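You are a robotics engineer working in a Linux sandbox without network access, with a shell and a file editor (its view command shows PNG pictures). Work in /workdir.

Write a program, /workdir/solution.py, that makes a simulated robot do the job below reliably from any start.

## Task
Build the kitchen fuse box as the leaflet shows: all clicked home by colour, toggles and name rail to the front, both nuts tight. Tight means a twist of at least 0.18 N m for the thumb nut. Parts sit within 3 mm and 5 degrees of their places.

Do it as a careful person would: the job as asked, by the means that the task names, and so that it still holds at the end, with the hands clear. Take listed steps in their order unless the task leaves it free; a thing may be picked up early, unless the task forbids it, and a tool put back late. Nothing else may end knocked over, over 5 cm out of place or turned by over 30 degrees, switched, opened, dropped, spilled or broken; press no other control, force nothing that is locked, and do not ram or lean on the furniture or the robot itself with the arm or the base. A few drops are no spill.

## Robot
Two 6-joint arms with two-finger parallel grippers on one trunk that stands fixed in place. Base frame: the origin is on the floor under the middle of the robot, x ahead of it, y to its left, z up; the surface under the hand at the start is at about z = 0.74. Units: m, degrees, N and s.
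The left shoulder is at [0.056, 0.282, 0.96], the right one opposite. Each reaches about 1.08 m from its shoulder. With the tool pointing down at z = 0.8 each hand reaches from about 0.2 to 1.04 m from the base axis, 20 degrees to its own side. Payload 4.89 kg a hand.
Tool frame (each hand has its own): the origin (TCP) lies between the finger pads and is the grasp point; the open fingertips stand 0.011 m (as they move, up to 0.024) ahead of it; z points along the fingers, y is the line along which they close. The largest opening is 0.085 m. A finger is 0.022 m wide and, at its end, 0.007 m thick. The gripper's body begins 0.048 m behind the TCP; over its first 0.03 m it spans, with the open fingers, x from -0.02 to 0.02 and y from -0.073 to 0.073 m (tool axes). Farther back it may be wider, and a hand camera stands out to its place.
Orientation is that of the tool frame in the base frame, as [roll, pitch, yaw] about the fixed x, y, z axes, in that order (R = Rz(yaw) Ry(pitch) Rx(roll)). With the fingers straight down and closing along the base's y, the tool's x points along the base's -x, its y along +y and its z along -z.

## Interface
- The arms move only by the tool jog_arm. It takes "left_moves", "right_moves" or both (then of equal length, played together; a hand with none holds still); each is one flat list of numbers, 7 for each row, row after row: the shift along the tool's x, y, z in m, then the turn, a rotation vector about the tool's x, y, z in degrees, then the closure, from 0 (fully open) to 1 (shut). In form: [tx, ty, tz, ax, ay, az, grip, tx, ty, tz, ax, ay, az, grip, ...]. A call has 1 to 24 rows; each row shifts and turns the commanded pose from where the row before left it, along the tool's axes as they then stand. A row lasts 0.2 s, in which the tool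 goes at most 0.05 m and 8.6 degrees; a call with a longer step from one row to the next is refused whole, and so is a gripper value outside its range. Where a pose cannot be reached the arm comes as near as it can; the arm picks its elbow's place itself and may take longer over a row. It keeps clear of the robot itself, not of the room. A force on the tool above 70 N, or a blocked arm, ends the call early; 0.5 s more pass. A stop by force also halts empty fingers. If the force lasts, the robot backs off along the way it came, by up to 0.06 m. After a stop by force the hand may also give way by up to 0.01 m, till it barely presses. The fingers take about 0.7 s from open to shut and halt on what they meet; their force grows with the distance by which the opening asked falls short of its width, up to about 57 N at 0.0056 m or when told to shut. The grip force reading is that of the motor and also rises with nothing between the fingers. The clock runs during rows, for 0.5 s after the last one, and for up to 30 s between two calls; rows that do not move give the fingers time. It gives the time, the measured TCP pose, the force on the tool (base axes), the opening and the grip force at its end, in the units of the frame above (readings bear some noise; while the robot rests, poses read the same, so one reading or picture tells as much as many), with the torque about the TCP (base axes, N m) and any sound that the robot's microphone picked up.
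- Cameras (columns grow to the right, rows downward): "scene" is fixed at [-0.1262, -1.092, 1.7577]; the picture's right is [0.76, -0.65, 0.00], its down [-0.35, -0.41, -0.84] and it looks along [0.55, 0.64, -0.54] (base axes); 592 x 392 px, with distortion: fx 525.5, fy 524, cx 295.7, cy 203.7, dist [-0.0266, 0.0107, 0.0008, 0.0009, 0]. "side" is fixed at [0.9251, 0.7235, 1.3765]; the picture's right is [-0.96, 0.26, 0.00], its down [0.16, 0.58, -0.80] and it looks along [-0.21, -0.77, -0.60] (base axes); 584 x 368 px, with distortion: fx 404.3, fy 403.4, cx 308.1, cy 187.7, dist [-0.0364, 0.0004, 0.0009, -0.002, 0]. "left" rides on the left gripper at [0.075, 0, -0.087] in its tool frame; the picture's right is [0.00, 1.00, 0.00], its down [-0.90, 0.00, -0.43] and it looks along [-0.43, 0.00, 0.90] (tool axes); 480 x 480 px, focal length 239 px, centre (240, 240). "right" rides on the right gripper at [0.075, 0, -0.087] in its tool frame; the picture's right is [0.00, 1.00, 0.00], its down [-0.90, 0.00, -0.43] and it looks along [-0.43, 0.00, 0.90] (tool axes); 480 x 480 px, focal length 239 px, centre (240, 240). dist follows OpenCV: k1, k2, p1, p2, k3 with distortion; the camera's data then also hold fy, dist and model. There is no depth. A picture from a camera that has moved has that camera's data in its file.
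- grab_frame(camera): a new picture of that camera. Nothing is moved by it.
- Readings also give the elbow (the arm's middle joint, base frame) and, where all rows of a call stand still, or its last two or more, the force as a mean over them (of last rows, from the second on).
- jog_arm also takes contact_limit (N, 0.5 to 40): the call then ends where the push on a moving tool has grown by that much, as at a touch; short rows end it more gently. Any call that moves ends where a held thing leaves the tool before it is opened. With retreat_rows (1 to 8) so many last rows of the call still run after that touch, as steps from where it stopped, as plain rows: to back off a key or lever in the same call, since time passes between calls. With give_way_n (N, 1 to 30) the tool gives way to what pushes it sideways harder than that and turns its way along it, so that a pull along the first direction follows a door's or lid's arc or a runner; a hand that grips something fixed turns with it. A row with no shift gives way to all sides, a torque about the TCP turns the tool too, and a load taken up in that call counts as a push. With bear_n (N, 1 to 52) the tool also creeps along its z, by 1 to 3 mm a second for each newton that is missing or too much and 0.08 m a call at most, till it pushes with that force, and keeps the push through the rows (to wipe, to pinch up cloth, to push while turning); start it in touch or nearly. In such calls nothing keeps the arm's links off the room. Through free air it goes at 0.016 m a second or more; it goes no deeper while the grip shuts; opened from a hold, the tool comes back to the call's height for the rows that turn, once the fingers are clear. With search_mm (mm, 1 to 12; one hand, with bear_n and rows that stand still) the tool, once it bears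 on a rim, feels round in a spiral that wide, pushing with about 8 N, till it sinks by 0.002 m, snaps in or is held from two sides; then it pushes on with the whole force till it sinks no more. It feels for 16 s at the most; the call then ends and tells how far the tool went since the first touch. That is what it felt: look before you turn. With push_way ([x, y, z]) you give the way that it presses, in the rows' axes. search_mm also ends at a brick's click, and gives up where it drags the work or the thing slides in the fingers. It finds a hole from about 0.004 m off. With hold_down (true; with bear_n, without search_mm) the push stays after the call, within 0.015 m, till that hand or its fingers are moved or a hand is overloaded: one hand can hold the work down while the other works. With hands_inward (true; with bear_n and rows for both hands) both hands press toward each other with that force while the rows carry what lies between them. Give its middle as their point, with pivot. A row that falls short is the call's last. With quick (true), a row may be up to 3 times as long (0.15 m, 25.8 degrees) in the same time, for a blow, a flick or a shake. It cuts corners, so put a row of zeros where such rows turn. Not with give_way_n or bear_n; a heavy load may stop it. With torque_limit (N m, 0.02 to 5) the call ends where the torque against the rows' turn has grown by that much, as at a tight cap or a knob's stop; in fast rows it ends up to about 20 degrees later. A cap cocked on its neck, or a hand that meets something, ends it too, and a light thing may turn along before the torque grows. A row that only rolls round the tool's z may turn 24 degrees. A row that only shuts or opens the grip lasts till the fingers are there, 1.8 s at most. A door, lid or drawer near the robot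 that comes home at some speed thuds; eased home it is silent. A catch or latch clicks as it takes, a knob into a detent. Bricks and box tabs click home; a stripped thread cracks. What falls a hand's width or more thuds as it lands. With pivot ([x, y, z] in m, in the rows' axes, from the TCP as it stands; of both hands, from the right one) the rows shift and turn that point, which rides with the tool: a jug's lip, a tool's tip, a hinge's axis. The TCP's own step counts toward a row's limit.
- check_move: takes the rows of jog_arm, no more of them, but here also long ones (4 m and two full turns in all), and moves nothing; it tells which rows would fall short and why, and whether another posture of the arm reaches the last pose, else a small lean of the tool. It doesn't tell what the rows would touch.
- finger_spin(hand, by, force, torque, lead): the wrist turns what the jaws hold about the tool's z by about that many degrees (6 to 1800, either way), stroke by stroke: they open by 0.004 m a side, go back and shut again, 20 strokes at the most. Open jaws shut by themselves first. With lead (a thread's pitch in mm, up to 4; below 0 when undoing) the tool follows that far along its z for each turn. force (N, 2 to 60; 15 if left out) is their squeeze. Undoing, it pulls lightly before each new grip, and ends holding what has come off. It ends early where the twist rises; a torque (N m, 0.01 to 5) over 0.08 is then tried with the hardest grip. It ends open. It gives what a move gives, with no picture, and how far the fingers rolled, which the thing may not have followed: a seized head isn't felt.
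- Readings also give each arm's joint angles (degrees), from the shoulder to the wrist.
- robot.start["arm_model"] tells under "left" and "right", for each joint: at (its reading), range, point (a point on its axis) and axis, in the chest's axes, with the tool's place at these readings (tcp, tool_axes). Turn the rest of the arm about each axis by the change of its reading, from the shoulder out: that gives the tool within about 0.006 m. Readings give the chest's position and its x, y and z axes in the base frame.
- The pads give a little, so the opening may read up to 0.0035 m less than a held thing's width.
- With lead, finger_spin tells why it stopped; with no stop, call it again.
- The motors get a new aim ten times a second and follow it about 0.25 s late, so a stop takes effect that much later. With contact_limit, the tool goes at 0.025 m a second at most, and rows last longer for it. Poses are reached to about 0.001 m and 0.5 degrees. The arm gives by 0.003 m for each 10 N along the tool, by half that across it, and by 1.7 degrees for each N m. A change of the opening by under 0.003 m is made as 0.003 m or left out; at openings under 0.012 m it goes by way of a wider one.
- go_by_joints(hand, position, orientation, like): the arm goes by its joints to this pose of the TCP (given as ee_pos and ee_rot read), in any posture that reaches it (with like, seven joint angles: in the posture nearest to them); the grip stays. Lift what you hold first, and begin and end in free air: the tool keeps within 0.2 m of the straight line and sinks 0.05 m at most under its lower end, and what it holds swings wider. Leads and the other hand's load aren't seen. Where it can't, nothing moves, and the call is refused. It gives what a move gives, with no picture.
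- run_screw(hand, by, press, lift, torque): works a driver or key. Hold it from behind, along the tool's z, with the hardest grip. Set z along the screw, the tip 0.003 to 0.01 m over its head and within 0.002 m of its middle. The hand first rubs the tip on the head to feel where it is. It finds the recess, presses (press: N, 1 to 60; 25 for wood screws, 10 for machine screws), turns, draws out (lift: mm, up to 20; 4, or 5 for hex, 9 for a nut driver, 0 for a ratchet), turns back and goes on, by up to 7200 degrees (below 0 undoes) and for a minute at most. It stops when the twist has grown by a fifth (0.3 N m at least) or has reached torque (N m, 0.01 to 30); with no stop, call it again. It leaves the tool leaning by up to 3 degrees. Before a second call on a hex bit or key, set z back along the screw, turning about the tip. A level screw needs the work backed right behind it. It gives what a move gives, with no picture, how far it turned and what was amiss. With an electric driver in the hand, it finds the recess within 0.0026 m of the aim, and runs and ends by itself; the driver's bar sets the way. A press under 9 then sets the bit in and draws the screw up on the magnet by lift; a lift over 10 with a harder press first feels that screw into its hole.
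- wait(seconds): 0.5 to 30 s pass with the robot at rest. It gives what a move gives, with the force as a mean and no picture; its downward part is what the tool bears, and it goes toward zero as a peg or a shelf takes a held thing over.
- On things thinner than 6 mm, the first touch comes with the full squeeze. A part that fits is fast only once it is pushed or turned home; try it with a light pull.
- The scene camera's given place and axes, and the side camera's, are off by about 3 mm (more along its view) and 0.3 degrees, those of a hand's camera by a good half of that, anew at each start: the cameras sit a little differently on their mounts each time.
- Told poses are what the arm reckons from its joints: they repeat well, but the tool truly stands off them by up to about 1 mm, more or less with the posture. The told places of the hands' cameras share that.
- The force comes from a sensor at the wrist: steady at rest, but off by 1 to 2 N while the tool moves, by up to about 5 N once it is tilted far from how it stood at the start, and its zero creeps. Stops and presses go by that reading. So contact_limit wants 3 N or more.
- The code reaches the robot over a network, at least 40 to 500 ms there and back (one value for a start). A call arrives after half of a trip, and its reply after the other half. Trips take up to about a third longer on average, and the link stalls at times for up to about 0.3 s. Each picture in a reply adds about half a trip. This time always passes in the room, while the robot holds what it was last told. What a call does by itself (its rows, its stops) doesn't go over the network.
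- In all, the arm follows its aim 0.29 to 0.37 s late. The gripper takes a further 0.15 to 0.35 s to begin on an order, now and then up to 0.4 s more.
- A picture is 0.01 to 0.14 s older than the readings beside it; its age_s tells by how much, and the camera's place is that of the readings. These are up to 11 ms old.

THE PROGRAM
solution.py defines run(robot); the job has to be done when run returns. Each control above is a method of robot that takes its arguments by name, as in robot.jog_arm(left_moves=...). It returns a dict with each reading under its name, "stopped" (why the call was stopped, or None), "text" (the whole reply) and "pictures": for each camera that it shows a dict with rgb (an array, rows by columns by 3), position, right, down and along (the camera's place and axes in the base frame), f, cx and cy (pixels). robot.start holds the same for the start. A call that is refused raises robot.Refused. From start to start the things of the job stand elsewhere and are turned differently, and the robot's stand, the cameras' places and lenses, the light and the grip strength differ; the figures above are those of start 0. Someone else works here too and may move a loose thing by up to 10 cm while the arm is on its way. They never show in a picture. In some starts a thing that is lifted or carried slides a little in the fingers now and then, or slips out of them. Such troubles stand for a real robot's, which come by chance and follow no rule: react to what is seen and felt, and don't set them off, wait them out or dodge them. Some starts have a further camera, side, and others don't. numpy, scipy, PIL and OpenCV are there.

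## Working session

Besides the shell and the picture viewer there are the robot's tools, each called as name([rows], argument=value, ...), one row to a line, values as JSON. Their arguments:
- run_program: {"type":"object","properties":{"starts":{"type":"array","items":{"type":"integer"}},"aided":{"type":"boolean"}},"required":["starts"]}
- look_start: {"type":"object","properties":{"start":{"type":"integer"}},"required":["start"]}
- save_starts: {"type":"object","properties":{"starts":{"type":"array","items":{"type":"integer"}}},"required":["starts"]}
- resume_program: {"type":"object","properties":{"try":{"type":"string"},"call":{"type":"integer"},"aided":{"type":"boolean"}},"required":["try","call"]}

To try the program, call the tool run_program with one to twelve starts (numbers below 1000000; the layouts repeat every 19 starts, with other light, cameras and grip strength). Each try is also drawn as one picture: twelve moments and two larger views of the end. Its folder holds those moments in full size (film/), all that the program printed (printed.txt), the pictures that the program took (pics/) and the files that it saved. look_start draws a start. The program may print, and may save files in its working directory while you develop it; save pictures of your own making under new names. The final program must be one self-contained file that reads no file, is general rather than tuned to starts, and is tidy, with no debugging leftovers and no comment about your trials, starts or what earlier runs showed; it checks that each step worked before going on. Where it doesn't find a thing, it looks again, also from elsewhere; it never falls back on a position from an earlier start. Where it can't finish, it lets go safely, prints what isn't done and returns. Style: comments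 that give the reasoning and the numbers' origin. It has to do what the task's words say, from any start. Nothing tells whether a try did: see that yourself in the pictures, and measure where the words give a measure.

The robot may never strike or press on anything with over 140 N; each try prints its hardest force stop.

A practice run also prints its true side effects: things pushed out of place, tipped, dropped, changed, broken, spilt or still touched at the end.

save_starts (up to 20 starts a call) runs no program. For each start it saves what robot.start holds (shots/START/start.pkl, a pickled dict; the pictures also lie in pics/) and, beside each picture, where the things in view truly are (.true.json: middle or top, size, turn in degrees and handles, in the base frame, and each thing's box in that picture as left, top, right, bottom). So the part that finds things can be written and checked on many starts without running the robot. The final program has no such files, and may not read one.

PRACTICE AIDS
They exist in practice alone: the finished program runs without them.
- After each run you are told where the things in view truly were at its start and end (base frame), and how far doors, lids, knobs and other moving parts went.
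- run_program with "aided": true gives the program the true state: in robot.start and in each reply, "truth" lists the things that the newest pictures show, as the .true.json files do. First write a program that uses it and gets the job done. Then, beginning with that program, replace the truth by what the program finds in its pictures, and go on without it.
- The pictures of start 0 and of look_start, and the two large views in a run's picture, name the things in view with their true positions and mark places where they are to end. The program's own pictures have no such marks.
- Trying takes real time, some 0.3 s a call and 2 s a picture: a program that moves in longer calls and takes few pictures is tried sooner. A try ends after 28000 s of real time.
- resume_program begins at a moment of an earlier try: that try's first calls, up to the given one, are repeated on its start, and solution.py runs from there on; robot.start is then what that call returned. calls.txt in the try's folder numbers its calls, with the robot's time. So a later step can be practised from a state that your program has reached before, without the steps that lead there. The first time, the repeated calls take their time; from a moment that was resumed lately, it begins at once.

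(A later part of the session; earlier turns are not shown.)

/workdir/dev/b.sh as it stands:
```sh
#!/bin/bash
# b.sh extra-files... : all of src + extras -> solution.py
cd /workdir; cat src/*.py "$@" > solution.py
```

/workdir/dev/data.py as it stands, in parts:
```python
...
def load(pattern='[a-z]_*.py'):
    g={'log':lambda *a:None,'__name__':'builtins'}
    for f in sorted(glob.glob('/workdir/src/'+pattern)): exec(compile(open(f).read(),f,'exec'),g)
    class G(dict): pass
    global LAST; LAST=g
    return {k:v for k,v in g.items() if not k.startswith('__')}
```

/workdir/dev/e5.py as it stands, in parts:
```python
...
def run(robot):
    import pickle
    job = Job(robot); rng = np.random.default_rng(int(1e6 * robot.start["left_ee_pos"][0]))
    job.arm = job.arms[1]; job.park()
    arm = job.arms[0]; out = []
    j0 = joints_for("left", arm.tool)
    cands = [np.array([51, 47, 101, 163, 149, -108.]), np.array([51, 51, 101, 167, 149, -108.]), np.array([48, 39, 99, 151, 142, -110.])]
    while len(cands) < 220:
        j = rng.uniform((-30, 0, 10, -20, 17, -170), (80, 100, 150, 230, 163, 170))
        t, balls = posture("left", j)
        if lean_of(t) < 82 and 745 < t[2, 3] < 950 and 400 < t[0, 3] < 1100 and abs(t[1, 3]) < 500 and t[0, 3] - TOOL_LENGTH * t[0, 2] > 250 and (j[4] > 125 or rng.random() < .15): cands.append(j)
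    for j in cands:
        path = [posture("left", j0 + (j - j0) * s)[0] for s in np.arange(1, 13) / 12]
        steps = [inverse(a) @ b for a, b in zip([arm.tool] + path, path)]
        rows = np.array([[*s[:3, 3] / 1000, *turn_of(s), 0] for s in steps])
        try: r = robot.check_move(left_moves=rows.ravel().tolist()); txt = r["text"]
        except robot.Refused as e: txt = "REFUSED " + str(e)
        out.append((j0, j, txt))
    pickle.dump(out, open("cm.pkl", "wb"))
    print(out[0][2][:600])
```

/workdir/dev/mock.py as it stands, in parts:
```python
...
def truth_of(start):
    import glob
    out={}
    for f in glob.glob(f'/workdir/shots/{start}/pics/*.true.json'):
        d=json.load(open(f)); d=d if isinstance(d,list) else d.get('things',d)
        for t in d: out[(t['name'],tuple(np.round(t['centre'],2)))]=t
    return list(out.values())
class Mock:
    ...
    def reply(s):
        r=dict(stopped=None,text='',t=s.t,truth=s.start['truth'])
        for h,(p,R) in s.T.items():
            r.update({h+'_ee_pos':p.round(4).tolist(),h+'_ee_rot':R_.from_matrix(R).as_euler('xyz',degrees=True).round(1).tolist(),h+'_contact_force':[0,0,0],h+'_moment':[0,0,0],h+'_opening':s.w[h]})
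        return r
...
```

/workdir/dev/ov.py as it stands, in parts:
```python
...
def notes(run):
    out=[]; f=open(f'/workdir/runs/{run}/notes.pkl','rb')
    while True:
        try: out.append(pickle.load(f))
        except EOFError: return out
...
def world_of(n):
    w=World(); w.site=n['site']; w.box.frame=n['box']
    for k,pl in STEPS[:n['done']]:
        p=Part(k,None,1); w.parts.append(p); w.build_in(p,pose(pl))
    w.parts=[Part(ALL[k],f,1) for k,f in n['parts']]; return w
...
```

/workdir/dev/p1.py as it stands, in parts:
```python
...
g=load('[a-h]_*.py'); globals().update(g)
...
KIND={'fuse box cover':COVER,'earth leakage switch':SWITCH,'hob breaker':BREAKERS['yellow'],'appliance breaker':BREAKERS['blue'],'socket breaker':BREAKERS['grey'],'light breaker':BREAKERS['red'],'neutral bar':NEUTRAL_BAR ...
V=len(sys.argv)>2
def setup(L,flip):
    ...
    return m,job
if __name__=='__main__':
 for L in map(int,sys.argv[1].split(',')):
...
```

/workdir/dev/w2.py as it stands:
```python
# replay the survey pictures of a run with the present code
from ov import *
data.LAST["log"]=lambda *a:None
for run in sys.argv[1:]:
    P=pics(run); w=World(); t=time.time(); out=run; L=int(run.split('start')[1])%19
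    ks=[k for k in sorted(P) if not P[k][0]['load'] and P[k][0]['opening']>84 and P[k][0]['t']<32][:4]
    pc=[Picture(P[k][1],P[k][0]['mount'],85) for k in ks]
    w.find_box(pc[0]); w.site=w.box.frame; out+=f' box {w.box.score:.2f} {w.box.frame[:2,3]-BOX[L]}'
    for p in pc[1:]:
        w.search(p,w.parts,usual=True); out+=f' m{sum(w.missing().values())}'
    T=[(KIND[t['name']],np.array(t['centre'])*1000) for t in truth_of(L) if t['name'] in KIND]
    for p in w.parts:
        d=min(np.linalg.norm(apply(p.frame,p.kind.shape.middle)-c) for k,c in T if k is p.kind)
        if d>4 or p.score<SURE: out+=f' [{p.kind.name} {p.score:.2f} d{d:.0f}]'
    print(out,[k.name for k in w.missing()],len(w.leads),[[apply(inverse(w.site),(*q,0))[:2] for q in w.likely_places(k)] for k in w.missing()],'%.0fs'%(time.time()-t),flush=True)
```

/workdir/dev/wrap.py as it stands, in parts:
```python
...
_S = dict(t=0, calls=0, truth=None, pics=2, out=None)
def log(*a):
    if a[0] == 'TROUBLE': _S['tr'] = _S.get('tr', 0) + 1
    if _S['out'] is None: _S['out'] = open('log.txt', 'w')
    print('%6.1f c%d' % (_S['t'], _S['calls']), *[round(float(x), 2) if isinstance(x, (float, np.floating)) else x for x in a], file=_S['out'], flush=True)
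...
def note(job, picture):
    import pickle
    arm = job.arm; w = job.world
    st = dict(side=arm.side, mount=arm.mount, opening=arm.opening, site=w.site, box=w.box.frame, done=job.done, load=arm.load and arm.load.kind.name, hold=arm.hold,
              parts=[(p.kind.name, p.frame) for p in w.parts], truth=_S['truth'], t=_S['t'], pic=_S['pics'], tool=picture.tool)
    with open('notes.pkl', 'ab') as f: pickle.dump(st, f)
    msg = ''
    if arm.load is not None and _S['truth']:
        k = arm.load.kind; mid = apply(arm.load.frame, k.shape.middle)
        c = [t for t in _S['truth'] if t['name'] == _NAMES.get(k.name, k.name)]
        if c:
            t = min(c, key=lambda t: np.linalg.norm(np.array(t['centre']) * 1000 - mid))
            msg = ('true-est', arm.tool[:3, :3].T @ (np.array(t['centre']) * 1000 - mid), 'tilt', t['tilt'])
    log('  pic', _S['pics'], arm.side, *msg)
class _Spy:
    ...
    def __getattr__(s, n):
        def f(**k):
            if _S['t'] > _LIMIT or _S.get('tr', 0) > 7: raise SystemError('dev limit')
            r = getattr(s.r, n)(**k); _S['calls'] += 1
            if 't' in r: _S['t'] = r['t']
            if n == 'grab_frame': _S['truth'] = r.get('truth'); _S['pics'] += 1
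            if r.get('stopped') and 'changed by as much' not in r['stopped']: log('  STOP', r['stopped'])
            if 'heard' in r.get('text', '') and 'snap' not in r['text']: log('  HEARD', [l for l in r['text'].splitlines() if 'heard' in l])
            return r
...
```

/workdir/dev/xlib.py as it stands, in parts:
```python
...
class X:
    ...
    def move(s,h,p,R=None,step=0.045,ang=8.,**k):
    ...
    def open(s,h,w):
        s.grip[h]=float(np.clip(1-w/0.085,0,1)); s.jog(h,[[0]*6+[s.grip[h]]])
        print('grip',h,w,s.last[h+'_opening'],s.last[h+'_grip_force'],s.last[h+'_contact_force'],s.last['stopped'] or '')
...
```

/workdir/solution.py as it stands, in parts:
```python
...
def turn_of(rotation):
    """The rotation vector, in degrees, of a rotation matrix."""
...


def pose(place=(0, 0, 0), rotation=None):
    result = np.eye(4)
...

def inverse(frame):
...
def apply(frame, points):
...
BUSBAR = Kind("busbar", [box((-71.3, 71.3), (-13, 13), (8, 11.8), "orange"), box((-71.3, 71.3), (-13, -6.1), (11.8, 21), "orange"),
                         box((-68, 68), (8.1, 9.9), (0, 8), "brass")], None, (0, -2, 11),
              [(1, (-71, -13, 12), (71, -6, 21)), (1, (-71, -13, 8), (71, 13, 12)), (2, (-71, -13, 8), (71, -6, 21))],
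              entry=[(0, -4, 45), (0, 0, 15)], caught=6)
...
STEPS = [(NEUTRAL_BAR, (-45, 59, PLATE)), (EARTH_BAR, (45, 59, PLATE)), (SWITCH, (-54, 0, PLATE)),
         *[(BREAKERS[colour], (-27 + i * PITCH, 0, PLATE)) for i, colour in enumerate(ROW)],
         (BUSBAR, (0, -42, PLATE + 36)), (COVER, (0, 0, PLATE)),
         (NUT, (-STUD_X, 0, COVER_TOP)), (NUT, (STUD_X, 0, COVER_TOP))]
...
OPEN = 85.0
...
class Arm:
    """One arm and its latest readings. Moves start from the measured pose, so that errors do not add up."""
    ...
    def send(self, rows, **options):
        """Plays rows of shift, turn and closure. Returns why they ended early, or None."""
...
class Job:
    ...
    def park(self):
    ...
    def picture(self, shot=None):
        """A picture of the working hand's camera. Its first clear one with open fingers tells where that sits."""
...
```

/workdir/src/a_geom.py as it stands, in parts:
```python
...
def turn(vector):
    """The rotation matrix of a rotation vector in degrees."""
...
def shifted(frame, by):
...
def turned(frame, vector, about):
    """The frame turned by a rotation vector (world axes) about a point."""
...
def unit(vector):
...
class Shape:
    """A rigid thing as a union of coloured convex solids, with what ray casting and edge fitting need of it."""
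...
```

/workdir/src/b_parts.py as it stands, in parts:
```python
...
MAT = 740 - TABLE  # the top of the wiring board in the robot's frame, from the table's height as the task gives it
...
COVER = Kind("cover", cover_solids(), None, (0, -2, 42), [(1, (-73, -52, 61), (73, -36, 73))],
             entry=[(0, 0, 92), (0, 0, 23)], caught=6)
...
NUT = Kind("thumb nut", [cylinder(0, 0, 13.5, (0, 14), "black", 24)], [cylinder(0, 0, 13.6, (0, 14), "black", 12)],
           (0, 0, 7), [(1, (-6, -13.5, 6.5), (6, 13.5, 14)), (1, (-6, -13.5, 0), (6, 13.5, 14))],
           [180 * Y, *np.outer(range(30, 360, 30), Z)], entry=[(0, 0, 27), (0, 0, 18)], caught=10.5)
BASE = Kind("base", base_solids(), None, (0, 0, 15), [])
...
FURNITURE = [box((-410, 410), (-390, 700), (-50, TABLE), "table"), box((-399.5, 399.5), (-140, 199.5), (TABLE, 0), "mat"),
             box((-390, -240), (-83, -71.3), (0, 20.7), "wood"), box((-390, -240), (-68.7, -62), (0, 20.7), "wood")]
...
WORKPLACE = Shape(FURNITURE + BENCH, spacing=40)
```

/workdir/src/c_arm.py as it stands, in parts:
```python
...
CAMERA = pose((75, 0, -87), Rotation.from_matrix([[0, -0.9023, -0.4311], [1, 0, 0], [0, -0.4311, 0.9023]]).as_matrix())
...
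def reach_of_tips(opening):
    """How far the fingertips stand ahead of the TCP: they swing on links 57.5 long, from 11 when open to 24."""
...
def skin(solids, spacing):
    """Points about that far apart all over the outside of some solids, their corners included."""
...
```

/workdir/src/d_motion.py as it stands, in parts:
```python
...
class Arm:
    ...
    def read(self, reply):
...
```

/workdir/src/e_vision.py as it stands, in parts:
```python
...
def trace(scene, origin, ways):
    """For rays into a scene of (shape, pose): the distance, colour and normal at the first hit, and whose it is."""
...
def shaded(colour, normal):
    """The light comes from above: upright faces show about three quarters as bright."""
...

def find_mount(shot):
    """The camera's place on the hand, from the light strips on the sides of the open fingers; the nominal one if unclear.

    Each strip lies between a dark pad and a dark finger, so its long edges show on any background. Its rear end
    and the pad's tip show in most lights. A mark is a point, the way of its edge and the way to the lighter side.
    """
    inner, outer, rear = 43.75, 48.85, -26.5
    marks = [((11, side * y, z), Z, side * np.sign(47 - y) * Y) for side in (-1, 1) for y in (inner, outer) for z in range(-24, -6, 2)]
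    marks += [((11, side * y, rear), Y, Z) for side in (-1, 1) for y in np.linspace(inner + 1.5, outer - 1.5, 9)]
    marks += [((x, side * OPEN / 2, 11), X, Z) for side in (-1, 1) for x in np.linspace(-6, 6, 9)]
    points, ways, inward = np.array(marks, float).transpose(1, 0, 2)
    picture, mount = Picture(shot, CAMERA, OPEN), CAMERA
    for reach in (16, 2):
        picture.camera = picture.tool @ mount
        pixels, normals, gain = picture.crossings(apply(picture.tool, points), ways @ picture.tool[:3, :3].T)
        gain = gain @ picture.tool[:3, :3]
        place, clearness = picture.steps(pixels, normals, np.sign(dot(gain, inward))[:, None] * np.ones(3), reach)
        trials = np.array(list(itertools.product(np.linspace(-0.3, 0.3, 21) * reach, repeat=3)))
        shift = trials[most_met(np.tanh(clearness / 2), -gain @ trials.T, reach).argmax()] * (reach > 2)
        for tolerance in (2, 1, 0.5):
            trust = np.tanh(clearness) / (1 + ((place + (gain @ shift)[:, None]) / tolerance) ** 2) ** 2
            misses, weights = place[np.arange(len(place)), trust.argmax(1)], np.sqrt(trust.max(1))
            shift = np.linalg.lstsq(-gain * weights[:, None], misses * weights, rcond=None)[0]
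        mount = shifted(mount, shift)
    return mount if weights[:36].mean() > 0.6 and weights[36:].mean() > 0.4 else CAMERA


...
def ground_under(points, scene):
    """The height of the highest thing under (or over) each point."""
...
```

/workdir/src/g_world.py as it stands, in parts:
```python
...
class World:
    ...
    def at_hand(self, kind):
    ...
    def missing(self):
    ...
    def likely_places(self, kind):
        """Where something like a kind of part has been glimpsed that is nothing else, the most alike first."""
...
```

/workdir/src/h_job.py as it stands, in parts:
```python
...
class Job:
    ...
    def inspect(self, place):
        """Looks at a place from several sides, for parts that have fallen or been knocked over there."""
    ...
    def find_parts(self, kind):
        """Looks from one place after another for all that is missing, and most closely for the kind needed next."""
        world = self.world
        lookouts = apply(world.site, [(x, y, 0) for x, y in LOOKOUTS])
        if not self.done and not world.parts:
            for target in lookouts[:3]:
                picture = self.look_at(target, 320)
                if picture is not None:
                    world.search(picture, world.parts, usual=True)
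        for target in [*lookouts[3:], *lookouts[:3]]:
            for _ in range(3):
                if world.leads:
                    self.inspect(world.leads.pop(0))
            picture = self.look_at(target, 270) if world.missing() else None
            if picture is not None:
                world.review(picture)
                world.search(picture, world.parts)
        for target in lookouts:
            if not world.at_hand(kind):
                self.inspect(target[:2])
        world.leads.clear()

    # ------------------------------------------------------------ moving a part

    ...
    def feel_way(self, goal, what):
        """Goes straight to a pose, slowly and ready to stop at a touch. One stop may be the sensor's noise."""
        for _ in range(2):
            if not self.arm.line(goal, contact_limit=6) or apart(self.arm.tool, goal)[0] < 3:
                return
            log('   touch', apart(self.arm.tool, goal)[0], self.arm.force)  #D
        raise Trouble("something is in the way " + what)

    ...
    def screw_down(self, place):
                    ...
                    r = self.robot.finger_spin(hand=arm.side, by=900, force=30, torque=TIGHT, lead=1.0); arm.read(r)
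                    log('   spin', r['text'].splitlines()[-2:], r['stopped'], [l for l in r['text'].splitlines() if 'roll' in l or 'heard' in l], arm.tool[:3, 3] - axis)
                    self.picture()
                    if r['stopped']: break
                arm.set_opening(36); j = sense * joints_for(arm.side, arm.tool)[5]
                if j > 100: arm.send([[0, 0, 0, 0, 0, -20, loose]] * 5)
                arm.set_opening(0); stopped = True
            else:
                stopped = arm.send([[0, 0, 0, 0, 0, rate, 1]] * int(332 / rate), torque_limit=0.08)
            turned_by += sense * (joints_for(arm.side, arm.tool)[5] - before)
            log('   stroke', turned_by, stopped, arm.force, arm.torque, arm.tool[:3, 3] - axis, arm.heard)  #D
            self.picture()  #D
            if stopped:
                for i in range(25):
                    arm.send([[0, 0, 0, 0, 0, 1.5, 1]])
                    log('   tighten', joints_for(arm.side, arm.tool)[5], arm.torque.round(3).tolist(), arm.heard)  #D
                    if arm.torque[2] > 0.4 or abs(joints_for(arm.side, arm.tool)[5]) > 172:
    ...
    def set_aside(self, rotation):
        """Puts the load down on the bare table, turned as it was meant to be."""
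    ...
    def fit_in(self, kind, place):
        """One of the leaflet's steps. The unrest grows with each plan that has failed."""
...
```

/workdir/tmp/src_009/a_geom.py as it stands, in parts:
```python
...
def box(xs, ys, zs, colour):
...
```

```bash
cd /workdir; python - <<'E'
p='src/h_job.py'; s=open(p).read()
old=s[s.index("        for target in lookouts:\n            if not world.at_hand(kind):"):s.index("        world.leads.clear()\n\n    # ---")]
new='''        for lost in world.missing():
            for place in world.likely_places(lost)[:2] + list(lookouts[:, :2]) * (lost is kind and not world.at_hand(kind)):
                if world.missing()[lost]:
                    self.inspect(place)
'''
s=s.replace(old,new).replace("        world.leads.clear()\n\n    # ---","        world.leads, world.glimpses = [], []\n\n    # ---")
open(p,'w').write(s)
E
cd dev; python - <<'E'
from ov import *
for run in ('008_start38','009_start57'):
    print(notes(run)[0]['tool'][:3,3])
for L in range(19):
    s=pickle.load(open(f'../shots/{L}/start.pkl','rb')); T=truth_of(L)
    print(L,s['left_ee_pos'],[(np.array(t['centre'][:2])*1000).round().tolist() for n in ('earth leakage switch','earth bar') for t in T if t['name']==n][:3])
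E
```

```text
[ 659.8  255.3 1073. ]
[ 685.4  362.  1058.4]
0 [0.5848, 0.2695, 1.0023] [[646.0, -197.0], [895.0, 25.0]]
1 [0.704, 0.3452, 1.0111] [[685.0, -136.0], [948.0, 210.0]]
2 [0.5364, 0.1629, 1.0736] [[605.0, -250.0], [798.0, 71.0]]
3 [0.5353, 0.1665, 1.0184] [[705.0, -250.0], [906.0, 55.0]]
4 [0.6635, 0.2001, 0.9972] [[661.0, -361.0], [931.0, 31.0]]
5 [0.6521, 0.4063, 1.0804] [[844.0, 134.0], [903.0, 262.0]]
6 [0.6325, 0.2414, 1.0418] [[521.0, -296.0], [510.0, -48.0]]
7 [0.5719, 0.2856, 1.0689] [[780.0, -95.0], [959.0, 217.0]]
8 [0.4977, 0.2574, 1.098] [[596.0, -113.0], [824.0, 74.0]]
9 [0.6022, 0.2184, 1.0181] [[747.0, -269.0], [1044.0, -67.0]]
10 [0.7025, 0.3388, 1.0407] [[602.0, -145.0], [830.0, 72.0]]
11 [0.5828, 0.3362, 1.0599] [[506.0, -33.0], [835.0, 88.0]]
12 [0.5994, 0.3793, 1.0714] [[755.0, -150.0], [681.0, 134.0]]
13 [0.581, 0.2529, 1.0897] [[755.0, -200.0], [952.0, 91.0]]
14 [0.6331, 0.3602, 1.068] [[879.0, -266.0], [838.0, 104.0]]
15 [0.5512, 0.1021, 1.0182] [[736.0, -318.0], [973.0, -48.0]]
16 [0.5223, 0.2031, 1.102] [[513.0, 19.0], [816.0, -8.0]]
17 [0.5111, 0.2281, 1.075] [[664.0, -177.0], [952.0, 130.0]]
18 [0.6897, 0.2197, 1.0151] [[818.0, -250.0], [1037.0, 27.0]]
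```

```bash
cd /workdir; cat > dev/e6.py <<'E'

# ---- experiment: chosen steps with drops put in
_RCD = [[646,-197],[685,-136],[605,-250],[705,-250],[661,-361],[844,134],[521,-296],[780,-95],[596,-113],[747,-269],[602,-145],[506,-33],[755,-150],[755,-200],[879,-266],[736,-318],[513,19],[664,-177],[818,-250]]
# per layout: (step index, [(carry number in that step, share of the way)])
_PLAN = {0: [(10,[]),(11,[]),(12,[])], 2: [(10,[]),(12,[]),(11,[])], 9: [(10,[]),(12,[]),(11,[])], 5: [(10,[(0,.45)]),(11,[(0,.5)]),(12,[(0,.8)])],
         6: [(1,[]),(0,[(0,.5)]),(2,[(1,.6)])], 18: [(0,[]),(1,[]),(2,[])], 7: [(0,[]),(1,[]),(2,[(0,.5)])],
         3: [(2,[(0,.6)]),(3,[(0,.3)]),(4,[(0,.9)]),(5,[(0,.2)])], 12: [(3,[(0,.12)]),(4,[(0,.5)]),(5,[(0,.95)]),(6,[(0,.7)])],
         13: [(2,[(0,.95)]),(3,[(0,.85)]),(4,[(0,.15)]),(5,[(0,.7)])], 1: [(9,[(0,.5)]),(10,[(0,.85)]),(11,[(0,.95)])], 16: [(0,[(1,.92)]),(1,[(1,.5)]),(2,[(1,.9)])]}
_D = dict(drops=[], n=0)
_follow, _travel, _seat = Arm.follow, Arm.travel, Job.seat
def _travel2(self, *a, **k):
    _D['share'] = None
    if self.load is not None:
        _D['share'] = dict(_D['drops']).get(_D['n']); _D['n'] += 1
    try: return _travel(self, *a, **k)
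    finally: _D['share'] = None
def _follow2(self, path, **o):
    if _D.get('share') is None: return _follow(self, path, **o)
    n = max(2, int(len(path) * _D['share'])); _D['share'] = None
    steps = [inverse(a) @ b for a, b in zip([self.tool] + path, path)][:n + 3]
    rows = [[*s[:3, 3], *turn_of(s), 1 if i < n - 2 else max(0, 1 - (self.width + 12) / OPEN)] for i, s in enumerate(steps)]
    log('DROP', self.load.kind.name, apply(inverse(_D['job'].world.site) @ path[min(n, len(path) - 1)] @ self.hold, self.load.kind.centre))
    self.send(rows + [[0, 0, 0, 0, 0, 0, rows[-1][6]]] * 2 + [[0, 0, 0, 0, 0, 0, 1]])
def _seat2(self, move, place):
    if move.part.kind is BUSBAR and _D['n'] > 0:
        self.set_aside(self.world.site[:3, :3] @ BUSBAR.rests[1][:3, :3]); return
    return _seat(self, move, place)
Arm.follow, Arm.travel, Job.seat = _follow2, _travel2, _seat2
def _build(self):
    _D['job'] = self
    c = [np.array(t['centre'][:2]) * 1000 for t in self.robot.start['truth'] if t['name'] == 'earth leakage switch']
    L = int(np.linalg.norm(np.array(_RCD) - c[0], axis=1).argmin()) if c else 0
    log('LAYOUT', L)
    for self.arm in self.arms:
        self.picture(self.robot.start["pictures"][self.arm.side])
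        if self.arm is self.arms[0]: self.park()
    for i, drops in _PLAN.get(L, _PLAN[0]):
        kind, place = STEPS[i]; log('STEP', kind.name); _D.update(drops=drops, n=0 if i != 9 else 0); _S['built'] = _S.get('built', [])
        self.fit_in(kind, pose(place)); self.done += 1; _S['built'] = _S['built'] + [i] * (i != 9)
Job.build = _build
_LIMIT = 500
E
sed -i "s/    if move.part.kind is BUSBAR and _D\['n'\] > 0:/    if move.part.kind is BUSBAR and _D['n'] > 0:/" dev/e6.py
python - <<'E'
p='/workdir/dev/wrap.py'; s=open(p).read()
s=s.replace("done=job.done,","done=job.done, built=_S.get('built'), leaning=[bool(p.pictures) for p in w.parts],").replace("_S.get('tr', 0) > 7","_S.get('tr', 0) > 14")
s=s.replace("            if 't' in r: _S['t'] = r['t']\n","            if 't' in r: _S['t'] = r['t']\n            if n == 'finger_spin': log('  SPIN', k, r['text'][-420:].replace(chr(10), ' | '))\n")
open(p,'w').write(s)
p='/workdir/dev/ov.py'; s=open(p).read()
s=s.replace("for k,pl in STEPS[:n['done']]:","for k,pl in (STEPS[:n['done']] if n.get('built') is None else [STEPS[i] for i in n['built']]):")
open(p,'w').write(s)
E
dev/b.sh dev/wrap.py dev/e6.py; python -c "
import ast;ast.parse(open('solution.py').read())"; python -m pyflakes solution.py 2>&1 | head
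```

```text
python3.13: No module named pyflakes
```

```bash
cd /workdir/dev; cat > toy.py <<'E'
# toy world with rendered pictures: runs the whole program offline to find logic errors. usage: toy.py layout seed droprate [first step] [last step]
from p1 import *
import traceback
G=data.LAST
class Toy(Mock):
    def __init__(s,L,seed,rate):
        super().__init__(L); s.rng=np.random.default_rng(seed); s.rate=rate
        _,job=setup(L,seed%2); s.things=job.world.parts; s.box=job.world.site; s.held=None; s.heard=''; s.spun=0; s.cpu=0
        s.start=dict(s.start); s.start['pictures']={h:s.shot(h) for h in s.T}
    def tool(s,h): return pose(s.T[h][0]*1000,s.T[h][1])
    def scene(s,wo=None): return [(WORKPLACE,s.box),(BASE.shape,s.box)]+[(p.kind.shape,p.frame) for p in s.things if p is not wo]
    def shot(s,h):
        t0=time.process_time(); cam=s.tool(h)@CAMERA; u=np.indices((480,480))[::-1].reshape(2,-1).T+0.5
        rays=unit(np.c_[(u-240)/239,np.ones(len(u))])@cam[:3,:3].T; im=np.zeros((len(u),3)); sc=s.scene()
        for i in range(0,len(u),20000):
            _,c,n,_=trace(sc,cam[:3,3],rays[i:i+20000]); im[i:i+20000]=shaded(c,n)*(1+0.08*n[:,:1]+0.04*n[:,1:2])
        im=cv2.GaussianBlur(im.reshape(480,480,3),(0,0),0.7)+s.rng.normal(0,3,(480,480,3)); s.cpu+=time.process_time()-t0
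        return dict(rgb=im.clip(0,255).astype(np.uint8),position=cam[:3,3]/1000,right=cam[:3,0],down=cam[:3,1],along=cam[:3,2],f=239.,cx=240.,cy=240.)
    def grab_frame(s,camera): s.t+=.4; return dict(pictures={camera:s.shot(camera)})
    def seat_of(s,p):
        for k,pl in STEPS:
            f=s.box@pose(pl)
            if k is p.kind and np.linalg.norm((f-p.frame)[:2,3])<3 and p.frame[2,2]>.99: return f
    def floor(s,p):
        f=s.seat_of(p)
        if f is not None: return p.frame[2,3]-f[2,3]-(max(0,7.9-s.spun/360) if p.kind is NUT else 0 if p.kind is COVER or getattr(p,'home',0) else 1.2)
        pts=apply(p.frame,p.kind.bulk.edge_points); return (pts[:,2]-ground_under(pts,[(Shape2,s.box)])).min()
    def fall(s,p):
        c=apply(p.frame,p.kind.centre)
        for i in range(200):
            r=p.kind.rests[s.rng.integers(p.kind is BUSBAR,len(p.kind.rests))] if p.kind is not COVER else p.kind.rests[0]
            f=pose((*(c[:2]+s.rng.normal(0,20+i,2)),MAT+50),turn(s.rng.uniform(0,360)*Z))@r; pts=apply(f,p.kind.bulk.edge_points); g=ground_under(pts,s.scene(p))
            if np.ptp(g)<1 and g.min()>MAT-12 and g.max()<MAT+1: break
        p.frame=shifted(f,(g-pts[:,2]).max()*Z); print('  fell',p.kind.name,(inverse(s.box)@p.frame)[:3,3],p.frame[2,:3])
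    def jog_arm(s,**k):
        h='left' if 'left_moves' in k else 'right'; rows=np.reshape(k[h+'_moves'],(-1,7)); stopped=None; heard=''; s.calls+=1; s.t+=.8; assert 1<=len(rows)<=24
        drop=s.rng.integers(len(rows)) if s.held and len(rows)>11 and not k.get('torque_limit') and s.rng.random()<s.rate else -1
        for i,r in enumerate(rows):
            assert np.linalg.norm(r[:3])<=.05 and (np.linalg.norm(r[3:6])<=8.6 or not r[:5].any() and abs(r[5])<=24) and 0<=r[6]<=1,r
            n=int(np.linalg.norm(r[:3])/.001)+1 if s.held and len(rows)<8 else 1; s.t+=max(.2,np.linalg.norm(r[:3])/.025*('contact_limit' in k))
            for _ in range(n):
                p,R=s.T[h]; s.T[h]=(p+R@r[:3]/n,R@R_.from_rotvec(r[3:6]/n,degrees=True).as_matrix())
                if s.held:
                    part,hold=s.held; part.frame=s.tool(h)@hold
                    if part.kind is NUT and s.seat_of(part) is not None and not r[:5].any():
                        s.spun+=r[5]
                        if s.spun>7.9*360 and k.get('torque_limit'): stopped='torque'
                    gap=s.floor(part) if len(rows)<8 else 1
                    if gap<-0.01 and (R@r[:3])[2]<0:
                        if 'contact_limit' not in k and s.seat_of(part) is not None and part.kind not in (NUT,COVER): part.home=1; heard='heard: snap'; gap=min(0,s.floor(part))
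                        s.T[h]=(s.T[h][0]-gap*Z/1000,s.T[h][1]); part.frame=s.tool(h)@hold
                        if 'contact_limit' in k: stopped='touch'; break
            want=.085*(1-r[6])
            if i==drop: part=s.held[0]; s.held=None; s.fall(part); s.w[h]=0; stopped='left'; break
            if s.held and want>s.w[h]+.001:
                part=s.held[0]; s.held=None
                if s.seat_of(part) is None and s.floor(part)>4: s.fall(part)
                elif part.kind is NUT and s.seat_of(part) is not None: part.frame=shifted(part.frame,-s.floor(part)*Z)
            if not s.held:
                if want<s.w[h]-.002 and r[6]==1:
                    for part in s.things:
                        q=apply(inverse(s.tool(h))@part.frame,SKIN(part.kind)); tip=reach_of_tips(20); q=q[(abs(q[:,0])<11)&(q[:,2]<tip-1)&(q[:,2]>tip-37)&(abs(q[:,1])<s.w[h]*500+.5)]
                        if len(q) and s.w[h]>.05 or len(q) and np.ptp(q[:,1])>3:
                            for _ in range(2):
                                tip=reach_of_tips(min(85,np.ptp(q[:,1]))); q=apply(inverse(s.tool(h))@part.frame,SKIN(part.kind)); q=q[(abs(q[:,0])<11)&(q[:,2]<tip-1)&(q[:,2]>tip-37)&(abs(q[:,1])<s.w[h]*500+.5)]
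                                if not len(q): break
                            if not len(q): continue
                            hold=shifted(inverse(s.tool(h))@part.frame,-(q[:,1].max()+q[:,1].min())/2*Y); a=np.abs(hold[1,:3]).argmax(); ax=hold[:3,a]*np.sign(hold[1,a])
                            if part.kind is not NUT: hold=turned(hold,np.degrees(np.cross(ax,Y)),15*Z)
                            s.held=(part,hold); want=np.ptp(q[:,1])/1000*(ax[1]>.995 or part.kind is NUT) or G['JOB'].width/1000
                            if part.kind is NUT and s.seat_of(part) is None: s.spun=0
                            break
                s.w[h]=want
            if stopped: break
        r=s.reply(); r.update(stopped=stopped,text=heard)
        if s.spun>7.9*360: r[h+'_moment']=[0,0,.45]
        return r
    def finger_spin(s,hand,**k): s.spun=3000; s.held=None; s.w[hand]=.035; r=s.reply(); r['stopped']='twist'; return r
Shape2=Shape(FURNITURE[:2]); SKIN=functools.lru_cache(None)(lambda k:skin(k.solids,1.5))
if __name__=='__main__':
    L,seed,rate=int(sys.argv[1]),int(sys.argv[2]),float(sys.argv[3]); toy=Toy(L,seed,rate)
    G['log']=lambda *a: print('%5.0f'%toy.t,*a,flush=True) if not a[0].startswith(('   press','   box','   held','   carry','   shut','   contact','   tighten','   put','   regrip')) else None
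    G['note']=lambda *a:None; G['find_mount']=lambda shot:CAMERA.copy()
    pick=Job.pick
    def pick2(self,m): G['JOB']=m; pick(self,m)
    Job.pick=pick2; t0=time.process_time()
    G['run'](toy); print('END t',toy.t,'cpu',time.process_time()-t0-toy.cpu)
E
export OMP_NUM_THREADS=1 OPENBLAS_NUM_THREADS=1; sed -i 's/^V=len(sys.argv)>2/V=sys.argv[-1]=="v"/' p1.py; (timeout 570 python toy.py 3 1 0.25 > ../tmp/b.txt 2>&1 &); timeout 570 python toy.py 0 0 0.0 > ../tmp/a.txt 2>&1; grep -v "found\|review" ../tmp/a.txt | cut -c1-150 | tail -70
```

```text
Traceback (most recent call last):
  File "/workdir/dev/toy.py", line 87, in <module>
    G['run'](toy); print('END t',toy.t,'cpu',time.process_time()-t0-toy.cpu)
    ~~~~~~~~^^^^^
  File "/workdir/src/h_job.py", line 434, in run
    job.build()
    ~~~~~~~~~^^
  File "/workdir/src/h_job.py", line 415, in build
    self.park()
    ~~~~~~~~~^^
  File "/workdir/src/h_job.py", line 35, in park
    self.fly(pose(PARK * mirror(self.arm.side), DOWN))
    ~~~~~~~~^^^^^^^^^^^^^^^^^^^^^^^^^^^^^^^^^^^^^^^^^^
  File "/workdir/src/h_job.py", line 32, in fly
    arm.travel(goal, self.world.obstacles(unknown=True), self.world.site, OPEN)
    ~~~~~~~~~~^^^^^^^^^^^^^^^^^^^^^^^^^^^^^^^^^^^^^^^^^^^^^^^^^^^^^^^^^^^^^^^^^
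  File "/workdir/src/d_motion.py", line 242, in travel
    stopped = self.follow(path or route(self.side, self.tool, goal, points, obstacles))
  File "/workdir/src/d_motion.py", line 213, in follow
    return self.send([[*step[:3, 3], *turn_of(step), self.closure] for step in steps], **options)
           ~~~~~~~~~^^^^^^^^^^^^^^^^^^^^^^^^^^^^^^^^^^^^^^^^^^^^^^^^^^^^^^^^^^^^^^^^^^^^^^^^^^^^^
  File "/workdir/src/d_motion.py", line 198, in send
    reply = self.robot.jog_arm(**{self.side + "_moves": rows[i:i + 24].ravel().tolist()}, **options)
  File "/workdir/dev/toy.py", line 42, in jog_arm
    p,R=s.T[h]; s.T[h]=(p+R@r[:3]/n,R@R_.from_rotvec(r[3:6]/n,degrees=True).as_matrix())
                                      ^^
NameError: name 'R_' is not defined. Did you mean: '_'?
```

```bash
cd /workdir/dev; sed -i 's/^import traceback/import traceback; R_=Rotation/' toy.py; export OMP_NUM_THREADS=1 OPENBLAS_NUM_THREADS=1; (timeout 570 python toy.py 3 1 0.25 > ../tmp/b.txt 2>&1 &); timeout 570 python toy.py 0 0 0.0 > ../tmp/a.txt 2>&1; grep -v "found\|review" ../tmp/a.txt | cut -c1-150 | tail -70
```

```text
    3 STEP neutral bar
    5 find_box 0.85 1.00 [755.1   0.1 750.7]
   20  plan neutral bar left put (0, 0) cost 113 tests 2/184 room 1.6 2.0 zone 1 lean 40 50 w 70.0 85.0 80 tip [ 0.   1.6 10.4]
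   43  plan neutral bar left seat (0, 0) cost 22 tests 96/3256 room 6.0 4.6 zone 0 lean 0 0 w 14.0 30 24 tip [-0.   0.  10.5]
   72 STEP earth bar
   72  plan earth bar left put (0, 0) cost 123 tests 117/19711 room 4.1 4.1 zone 2 lean 10 10 w 22.0 38 32 tip [-0.2 -1.  11. ]
   93  plan earth bar left put (0, 0) cost 99 tests 2/368 room 1.6 2.0 zone 1 lean 40 50 w 70.0 85.0 80 tip [ 0.   1.6 10.4]
  113  plan earth bar left seat (0, 0) cost 22 tests 94/3260 room 6.0 4.6 zone 0 lean 0 0 w 14.0 30 24 tip [-0.   0.  10.5]
  140 STEP earth leakage switch
  140  plan earth leakage switch left seat (0, 0) cost 131 tests 20/103 room 5.8 6.0 zone 0 lean 60 30 w 45.0 54 55 tip [ 2.9  0.  51.9]
  174 STEP yellow breaker
  174  plan yellow breaker right seat (0, 0) cost 54 tests 80/816 room 6.0 6.0 zone 0 lean 0 0 w 45.0 61 55 tip [ 8.   0.  46.5]
  213 STEP blue breaker
  213  plan blue breaker right seat (0, 0) cost 20 tests 48/938 room 6.0 6.0 zone 0 lean 0 0 w 45.0 61 55 tip [ 8.   0.  46.5]
  243 STEP blue breaker
  243  plan blue breaker right seat (0, 0) cost 22 tests 46/1162 room 6.0 6.0 zone 0 lean 0 0 w 45.0 61 55 tip [ 8.   0.  46.5]
  273 STEP grey breaker
  273  plan grey breaker right seat (0, 0) cost 20 tests 48/842 room 6.0 6.0 zone 0 lean 0 0 w 45.0 61 55 tip [ 8.   0.  46.5]
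  304 STEP grey breaker
  304  plan grey breaker right seat (0, 0) cost 37 tests 57/842 room 2.9 3.0 zone 0 lean 0 0 w 45.0 61 55 tip [ 4.  0. 57.]
  336 STEP red breaker
  336  plan red breaker right seat (0, 0) cost 21 tests 46/1000 room 6.0 6.0 zone 0 lean 0 0 w 45.0 61 55 tip [ 8.   0.  46.5]
  365 STEP busbar
  365  plan busbar left seat (0, 0) cost 52 tests 9/288 room 6.0 6.0 zone 0 lean 0 0 w 7.0 23 17 tip [ 0.  -9.5 15. ]
  399 STEP cover
  399  plan cover left seat (0, 0) cost 22 tests 4/436 room 6.0 3.8 zone 0 lean 0 0 w 16.0 32 21 tip [  0. -44.  64.]
  fell cover [258.6  75.8   0. ] [0. 0. 1.]
  431    cover 0.11 [  1.2  -1.8 -14.4] [-0.5 -0.2 -0. ]
Trying again: the cover does not sit right
  431 TROUBLE the cover does not sit right
  445   inspect [ 4.1 -0.5] 4
  456  plan cover right seat (0, 0) cost 56 tests 2/227 room 6.0 3.8 zone 0 lean 0 0 w 16.0 32 21 tip [  0. -44.  64.]
  fell cover [-114.2  357.6  -10.7] [0. 0. 1.]
  500    cover 0.07 [ -0.1  -1.6 -13.3] [-0.3  0.1  0.1]
Trying again: the cover does not sit right
  500 TROUBLE the cover does not sit right
  513   inspect [-0.5 -0.2] 4
Not done: no hand can get at the cover. Still to fit: cover, thumb nut, thumb nut.
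END t 536.8481856836042 cpu 241.97566622000002
```

```bash
cd /workdir/dev; grep -A14 "STEP cover" ../tmp/a.txt | cut -c1-150; echo; grep -v "found\|review" ../tmp/b.txt | cut -c1-150 | tail -50
```

```text
  399 STEP cover
  399  plan cover left seat (0, 0) cost 22 tests 4/436 room 6.0 3.8 zone 0 lean 0 0 w 16.0 32 21 tip [  0. -44.  64.]
  402    review cover 0.86 0.92 [-0.2 -0.  -0.2] [-0. -0. -0.]
  fell cover [258.6  75.8   0. ] [0. 0. 1.]
  431    cover 0.11 [  1.2  -1.8 -14.4] [-0.5 -0.2 -0. ]
Trying again: the cover does not sit right
  431 TROUBLE the cover does not sit right
  445   inspect [ 4.1 -0.5] 4
  456    found cover 0.88 [258.6  75.7  36.5] up [-0.  0.  1.]
  456  plan cover right seat (0, 0) cost 56 tests 2/227 room 6.0 3.8 zone 0 lean 0 0 w 16.0 32 21 tip [  0. -44.  64.]
  468    review cover 0.92 0.92 [ 0.  -0.1 -0.1] [-0. -0.  0.]
  fell cover [-114.2  357.6  -10.7] [0. 0. 1.]
  500    cover 0.07 [ -0.1  -1.6 -13.3] [-0.3  0.1  0.1]
Trying again: the cover does not sit right
  500 TROUBLE the cover does not sit right

  fell yellow breaker [  13.5 -190.2   30.3] [ 0. -1.  0.]
Trying again: the yellow breaker has left the fingers
  303 TROUBLE the yellow breaker has left the fingers
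  314   inspect [  -0.  -149.9] 4
  319  plan yellow breaker right put (0, 0) cost 55 tests 2/134040 room 6.0 6.0 zone 1 lean 40 50 w 17.0 33 27 tip [ 0.   1.1 29.7]
  340  plan yellow breaker right seat (0, 0) cost 37 tests 14/1678 room 6.0 3.0 zone 0 lean 0 0 w 45.0 61 55 tip [ 4.   0.  49.5]
  373 STEP blue breaker
  373  plan blue breaker right seat (0, 0) cost 20 tests 54/842 room 6.0 6.0 zone 0 lean 0 0 w 45.0 61 55 tip [ 8.   0.  46.5]
  404 STEP blue breaker
  404  plan blue breaker right seat (0, 0) cost 21 tests 52/1010 room 6.0 6.0 zone 0 lean 0 0 w 45.0 61 55 tip [ 8.   0.  46.5]
  433 STEP grey breaker
  433  plan grey breaker right seat (0, 0) cost 20 tests 54/842 room 6.0 6.0 zone 0 lean 0 0 w 45.0 61 55 tip [ 8.   0.  46.5]
  465 STEP grey breaker
  465  plan grey breaker right seat (0, 0) cost 40 tests 77/842 room 2.9 3.0 zone 0 lean 0 0 w 45.0 61 55 tip [ 4.  0. 57.]
  499 STEP red breaker
  499  plan red breaker right seat (0, 0) cost 21 tests 46/844 room 6.0 6.0 zone 0 lean 0 0 w 45.0 61 55 tip [ 8.   0.  46.5]
  fell red breaker [ 212.2 -115.8   59.7] [ 0.  -0.8 -0.6]
Trying again: the red breaker has left the fingers
  509 TROUBLE the red breaker has left the fingers
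  522   inspect [279.5 -72.1] 4
  522  plan red breaker right put (0, 0) cost 78 tests 2/1026652 room 6.0 6.0 zone 1 lean 30 10 w 17.0 33 27 tip [ 0.  11.2 29.1]
  539  plan red breaker right put (0, 0) cost 55 tests 2/89109 room 6.0 6.0 zone 2 lean 50 40 w 17.0 33 27 tip [ 0.   4.3 38.2]
Trying again: things round the red breaker are not as they were seen
  544 TROUBLE things round the red breaker are not as they were seen
  544  plan red breaker right put (0, 0) cost 49 tests 2/86510 room 6.0 6.0 zone 1 lean 50 40 w 17.0 33 27 tip [ 0.   3.2 28.8]
  560  plan red breaker right seat (0, 0) cost 28 tests 4/1436 room 6.0 3.0 zone 0 lean 0 0 w 45.0 61 55 tip [ 4.  0. 48.]
  fell red breaker [ 133.5 -267.1   -2.2] [-1.  0.  0.]
Trying again: the red breaker has left the fingers
  572 TROUBLE the red breaker has left the fingers
  586   inspect [ 133.9 -210.1] 4
  586  plan red breaker right put (0, 0) cost 86 tests 35/4617 room 5.3 6.0 zone 0 lean 40 50 w 45.0 61 55 tip [-3.8  0.  53. ]
  604  plan red breaker right seat (0, 0) cost 29 tests 28/1436 room 6.0 6.0 zone 0 lean 0 0 w 45.0 61 55 tip [ 8.  0. 48.]
  fell red breaker [  75.2 -170.    49. ] [ 0.   0.8 -0.6]
Trying again: the red breaker has left the fingers
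  616 TROUBLE the red breaker has left the fingers
  628   inspect [  80.  -150.1] 4
  628  plan red breaker right put (0, 0) cost 118 tests 2/7847 room 6.0 6.0 zone 1 lean 60 70 w 17.0 33 27 tip [ 0.  17.3 30.3]
  652  plan red breaker right seat (0, 0) cost 35 tests 22/1356 room 6.0 6.0 zone 0 lean 0 0 w 45.0 61 55 tip [ 8.  0. 48.]
  fell red breaker [ 109.4 -148.7   30.3] [0. 1. 0.]
Trying again: the red breaker has left the fingers
  666 TROUBLE the red breaker has left the fingers
  677   inspect [  80.1 -150. ] 4
  677  plan red breaker right put (0, 0) cost 68 tests 2/99471 room 6.0 6.0 zone 1 lean 40 50 w 17.0 33 27 tip [ 0.   7.3 32.8]
  fell red breaker [ 117.6 -241.7   49. ] [ 0.   0.8 -0.6]
Trying again: the red breaker has left the fingers
  689 TROUBLE the red breaker has left the fingers
  700   inspect [ 130.1 -210. ] 4
  708  plan red breaker right put (0, 0) cost 78 tests 2/974068 room 6.0 6.0 zone 1 lean 30 10 w 17.0 33 27 tip [ 0.  11.2 29.1]
  727  plan red breaker right put (0, 0) cost 60 tests 2/95695 room 6.0 6.0 zone 2 lean 50 40 w 17.0 33 27 tip [ 0.   3.2 43.1]
  748  plan red breaker right seat (0, 0) cost 41 tests 2/1354 room 6.0 3.0 zone 0 lean 0 0 w 45.0 61 55 tip [ 4.   0.  49.5]
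```

```bash
cd /workdir/dev; python - <<'E'
p='toy.py'; s=open(p).read()
s=s.replace("    G['note']=","    if len(sys.argv)>4:\n        G['STEPS']=[STEPS[i] for i in eval(sys.argv[4])]; G['log']=lambda *a: print('%5.0f'%toy.t,*a,flush=True)\n    G['note']=")
s=s.replace("                if s.seat_of(part) is None and s.floor(part)>4: s.fall(part)","                if s.seat_of(part) is None and s.floor(part)>4: print('  released at',(inverse(s.box)@part.frame)[:3,3],part.frame[2,:3]); s.fall(part)\n                elif part.kind is not NUT and s.seat_of(part) is not None: part.frame=shifted(part.frame,-s.floor(part)*Z)")
open(p,'w').write(s)
E
export OMP_NUM_THREADS=1 OPENBLAS_NUM_THREADS=1; timeout 200 python toy.py 0 0 0.0 [10,11,12] 2>&1 | grep -v "found\|tighten" | cut -c1-170 | head -60
```

```text
    3 STEP cover
    5 find_box 0.85 1.00 [755.1   0.1 750.7]
   20  plan cover left seat (0, 0) cost 21 tests 6/436 room 6.0 6.0 zone 0 lean 0 0 w 16.0 32 26 tip [  0. -44.  64.]
   24    review cover 0.87 0.93 [-0.2  0.  -0.2] [ 0. -0. -0.]
   28    shut 15.806957009654766 [0. 0. 0.]
   30    carry (20, 118)
   35    box 0.92 0.30 [ 0.2 -0.1  0.1] [-0.   0.   0.1]
   35    held 0.95 other 0.95 moved [-0.1  0.1 -0.1] [-0.2  0.1 -0.2] [-0.  -0.1 -0. ]
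   39    box 0.92 0.25 [ 0.1 -0.1 -0.1] [-0. -0.  0.]
   39    held 0.95 other 0.95 moved [ 0.   0.  -0.1] [ 0.   0.  -0.1] [-0.  0. -0.]
   42    contact [ 0.1 -0.1  0.1] [0. 0. 0.]
   43    press 6 [0. 0. 0.] [0. 0. 0.] 
   44    press 12 [0. 0. 0.] [0. 0. 0.] 
   47    box 0.93 0.25 [ 0.2 -0.1 -0. ] [ 0. -0.  0.]
   47    held 0.95 other 0.95 moved [-0.  0. -0.] [-0.  0. -0.] [-0. -0. -0.]
   50    contact [ 0.1 -0.   0.1] [0. 0. 0.]
   51    press 6 [0. 0. 0.] [0. 0. 0.] 
   53    press 12 [0. 0. 0.] [0. 0. 0.] 
   55    box 0.93 0.25 [ 0.1 -0.1 -0.1] [-0.   0.   0.1]
   55    held 0.95 other 0.95 moved [-0.  0. -0.] [-0.  0. -0.] [-0. -0. -0.]
   60    contact [0.9 1.  0.1] [0. 0. 0.]
   61    press 6 [0. 0. 0.] [0. 0. 0.] 
   62    press 12 [0. 0. 0.] [0. 0. 0.] 
   65    box 0.93 0.25 [ 0.1 -0.2  0.1] [-0.  0.  0.]
   65    held 0.95 other 0.95 moved [ 0.  0. -0.] [ 0.  0. -0.] [-0.  0. -0.]
   69    contact [-0.8 -1.1 -0. ] [0. 0. 0.]
   70    press 6 [0. 0. 0.] [0. 0. 0.] 
   71    press 12 [0. 0. 0.] [0. 0. 0.] 
Trying again: the cover does not go into its place
   74 TROUBLE the cover does not go into its place
   74    carry (20, 118)
   80    put [-0.1  0.1  0.2] [0. 0. 0.]
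   94   inspect [  -0.1 -225.1] 4
   94  plan cover left seat (0, 0) cost 27 tests 2/872 room 6.0 6.0 zone 0 lean 0 0 w 16.0 32 26 tip [  0. -44.  64.]
   98    review cover 0.89 0.92 [ 0.   0.  -0.1] [ 0. -0.  0.]
  103    shut 15.809859230328634 [0. 0. 0.]
  104    carry (19, 119)
  109    box 0.92 0.30 [-0.  -0.1  0. ] [-0. -0.  0.]
  109    held 0.95 other 0.94 moved [ 0.2  0.  -0. ] [ 0.2  0.  -0.1] [0.  0.1 0. ]
  113    box 0.91 0.25 [ 0.2 -0.1  0. ] [-0.  0.  0.]
  113    held 0.95 other 0.95 moved [-0.  0. -0.] [-0.   0.  -0.1] [-0. -0. -0.]
  116    contact [-0.   0.1 -0. ] [0. 0. 0.]
  117    press 6 [0. 0. 0.] [0. 0. 0.] 
  118    press 12 [0. 0. 0.] [0. 0. 0.] 
  121    box 0.93 0.25 [ 0.2 -0.2  0.2] [ 0. -0.  0.]
  121    held 0.95 other 0.95 moved [-0.1 -0.  -0. ] [-0.1 -0.  -0. ] [ 0. -0.  0.]
  124    contact [ 0.1  0.1 -0.2] [0. 0. 0.]
  125    press 6 [0. 0. 0.] [0. 0. 0.] 
  127    press 12 [0. 0. 0.] [-0.1  0.   0. ] 
  130    box 0.91 0.25 [ 0.2 -0.2  0.2] [ 0. -0.  0.]
  130    held 0.95 other 0.95 moved [-0.  0. -0.] [-0.  0. -0.] [ 0. -0. -0.]
  134    contact [ 0.9  0.9 -0.2] [0. 0. 0.]
  135    press 6 [0. 0. 0.] [0. 0. 0.] 
  136    press 12 [0. 0. 0.] [0. 0. 0.] 
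  139    box 0.92 0.25 [ 0.1 -0.1  0.1] [0.  0.  0.1]
  139    held 0.95 other 0.95 moved [ 0. -0. -0.] [ 0. -0.  0.] [0. 0. 0.]
  143    contact [-1.1 -0.9 -0.1] [0. 0. 0.]
  144    press 6 [0. 0. 0.] [0. 0. 0.] 
  145    press 12 [0. 0. 0.] [0. 0. 0.] 
Trying again: the cover does not go into its place
```

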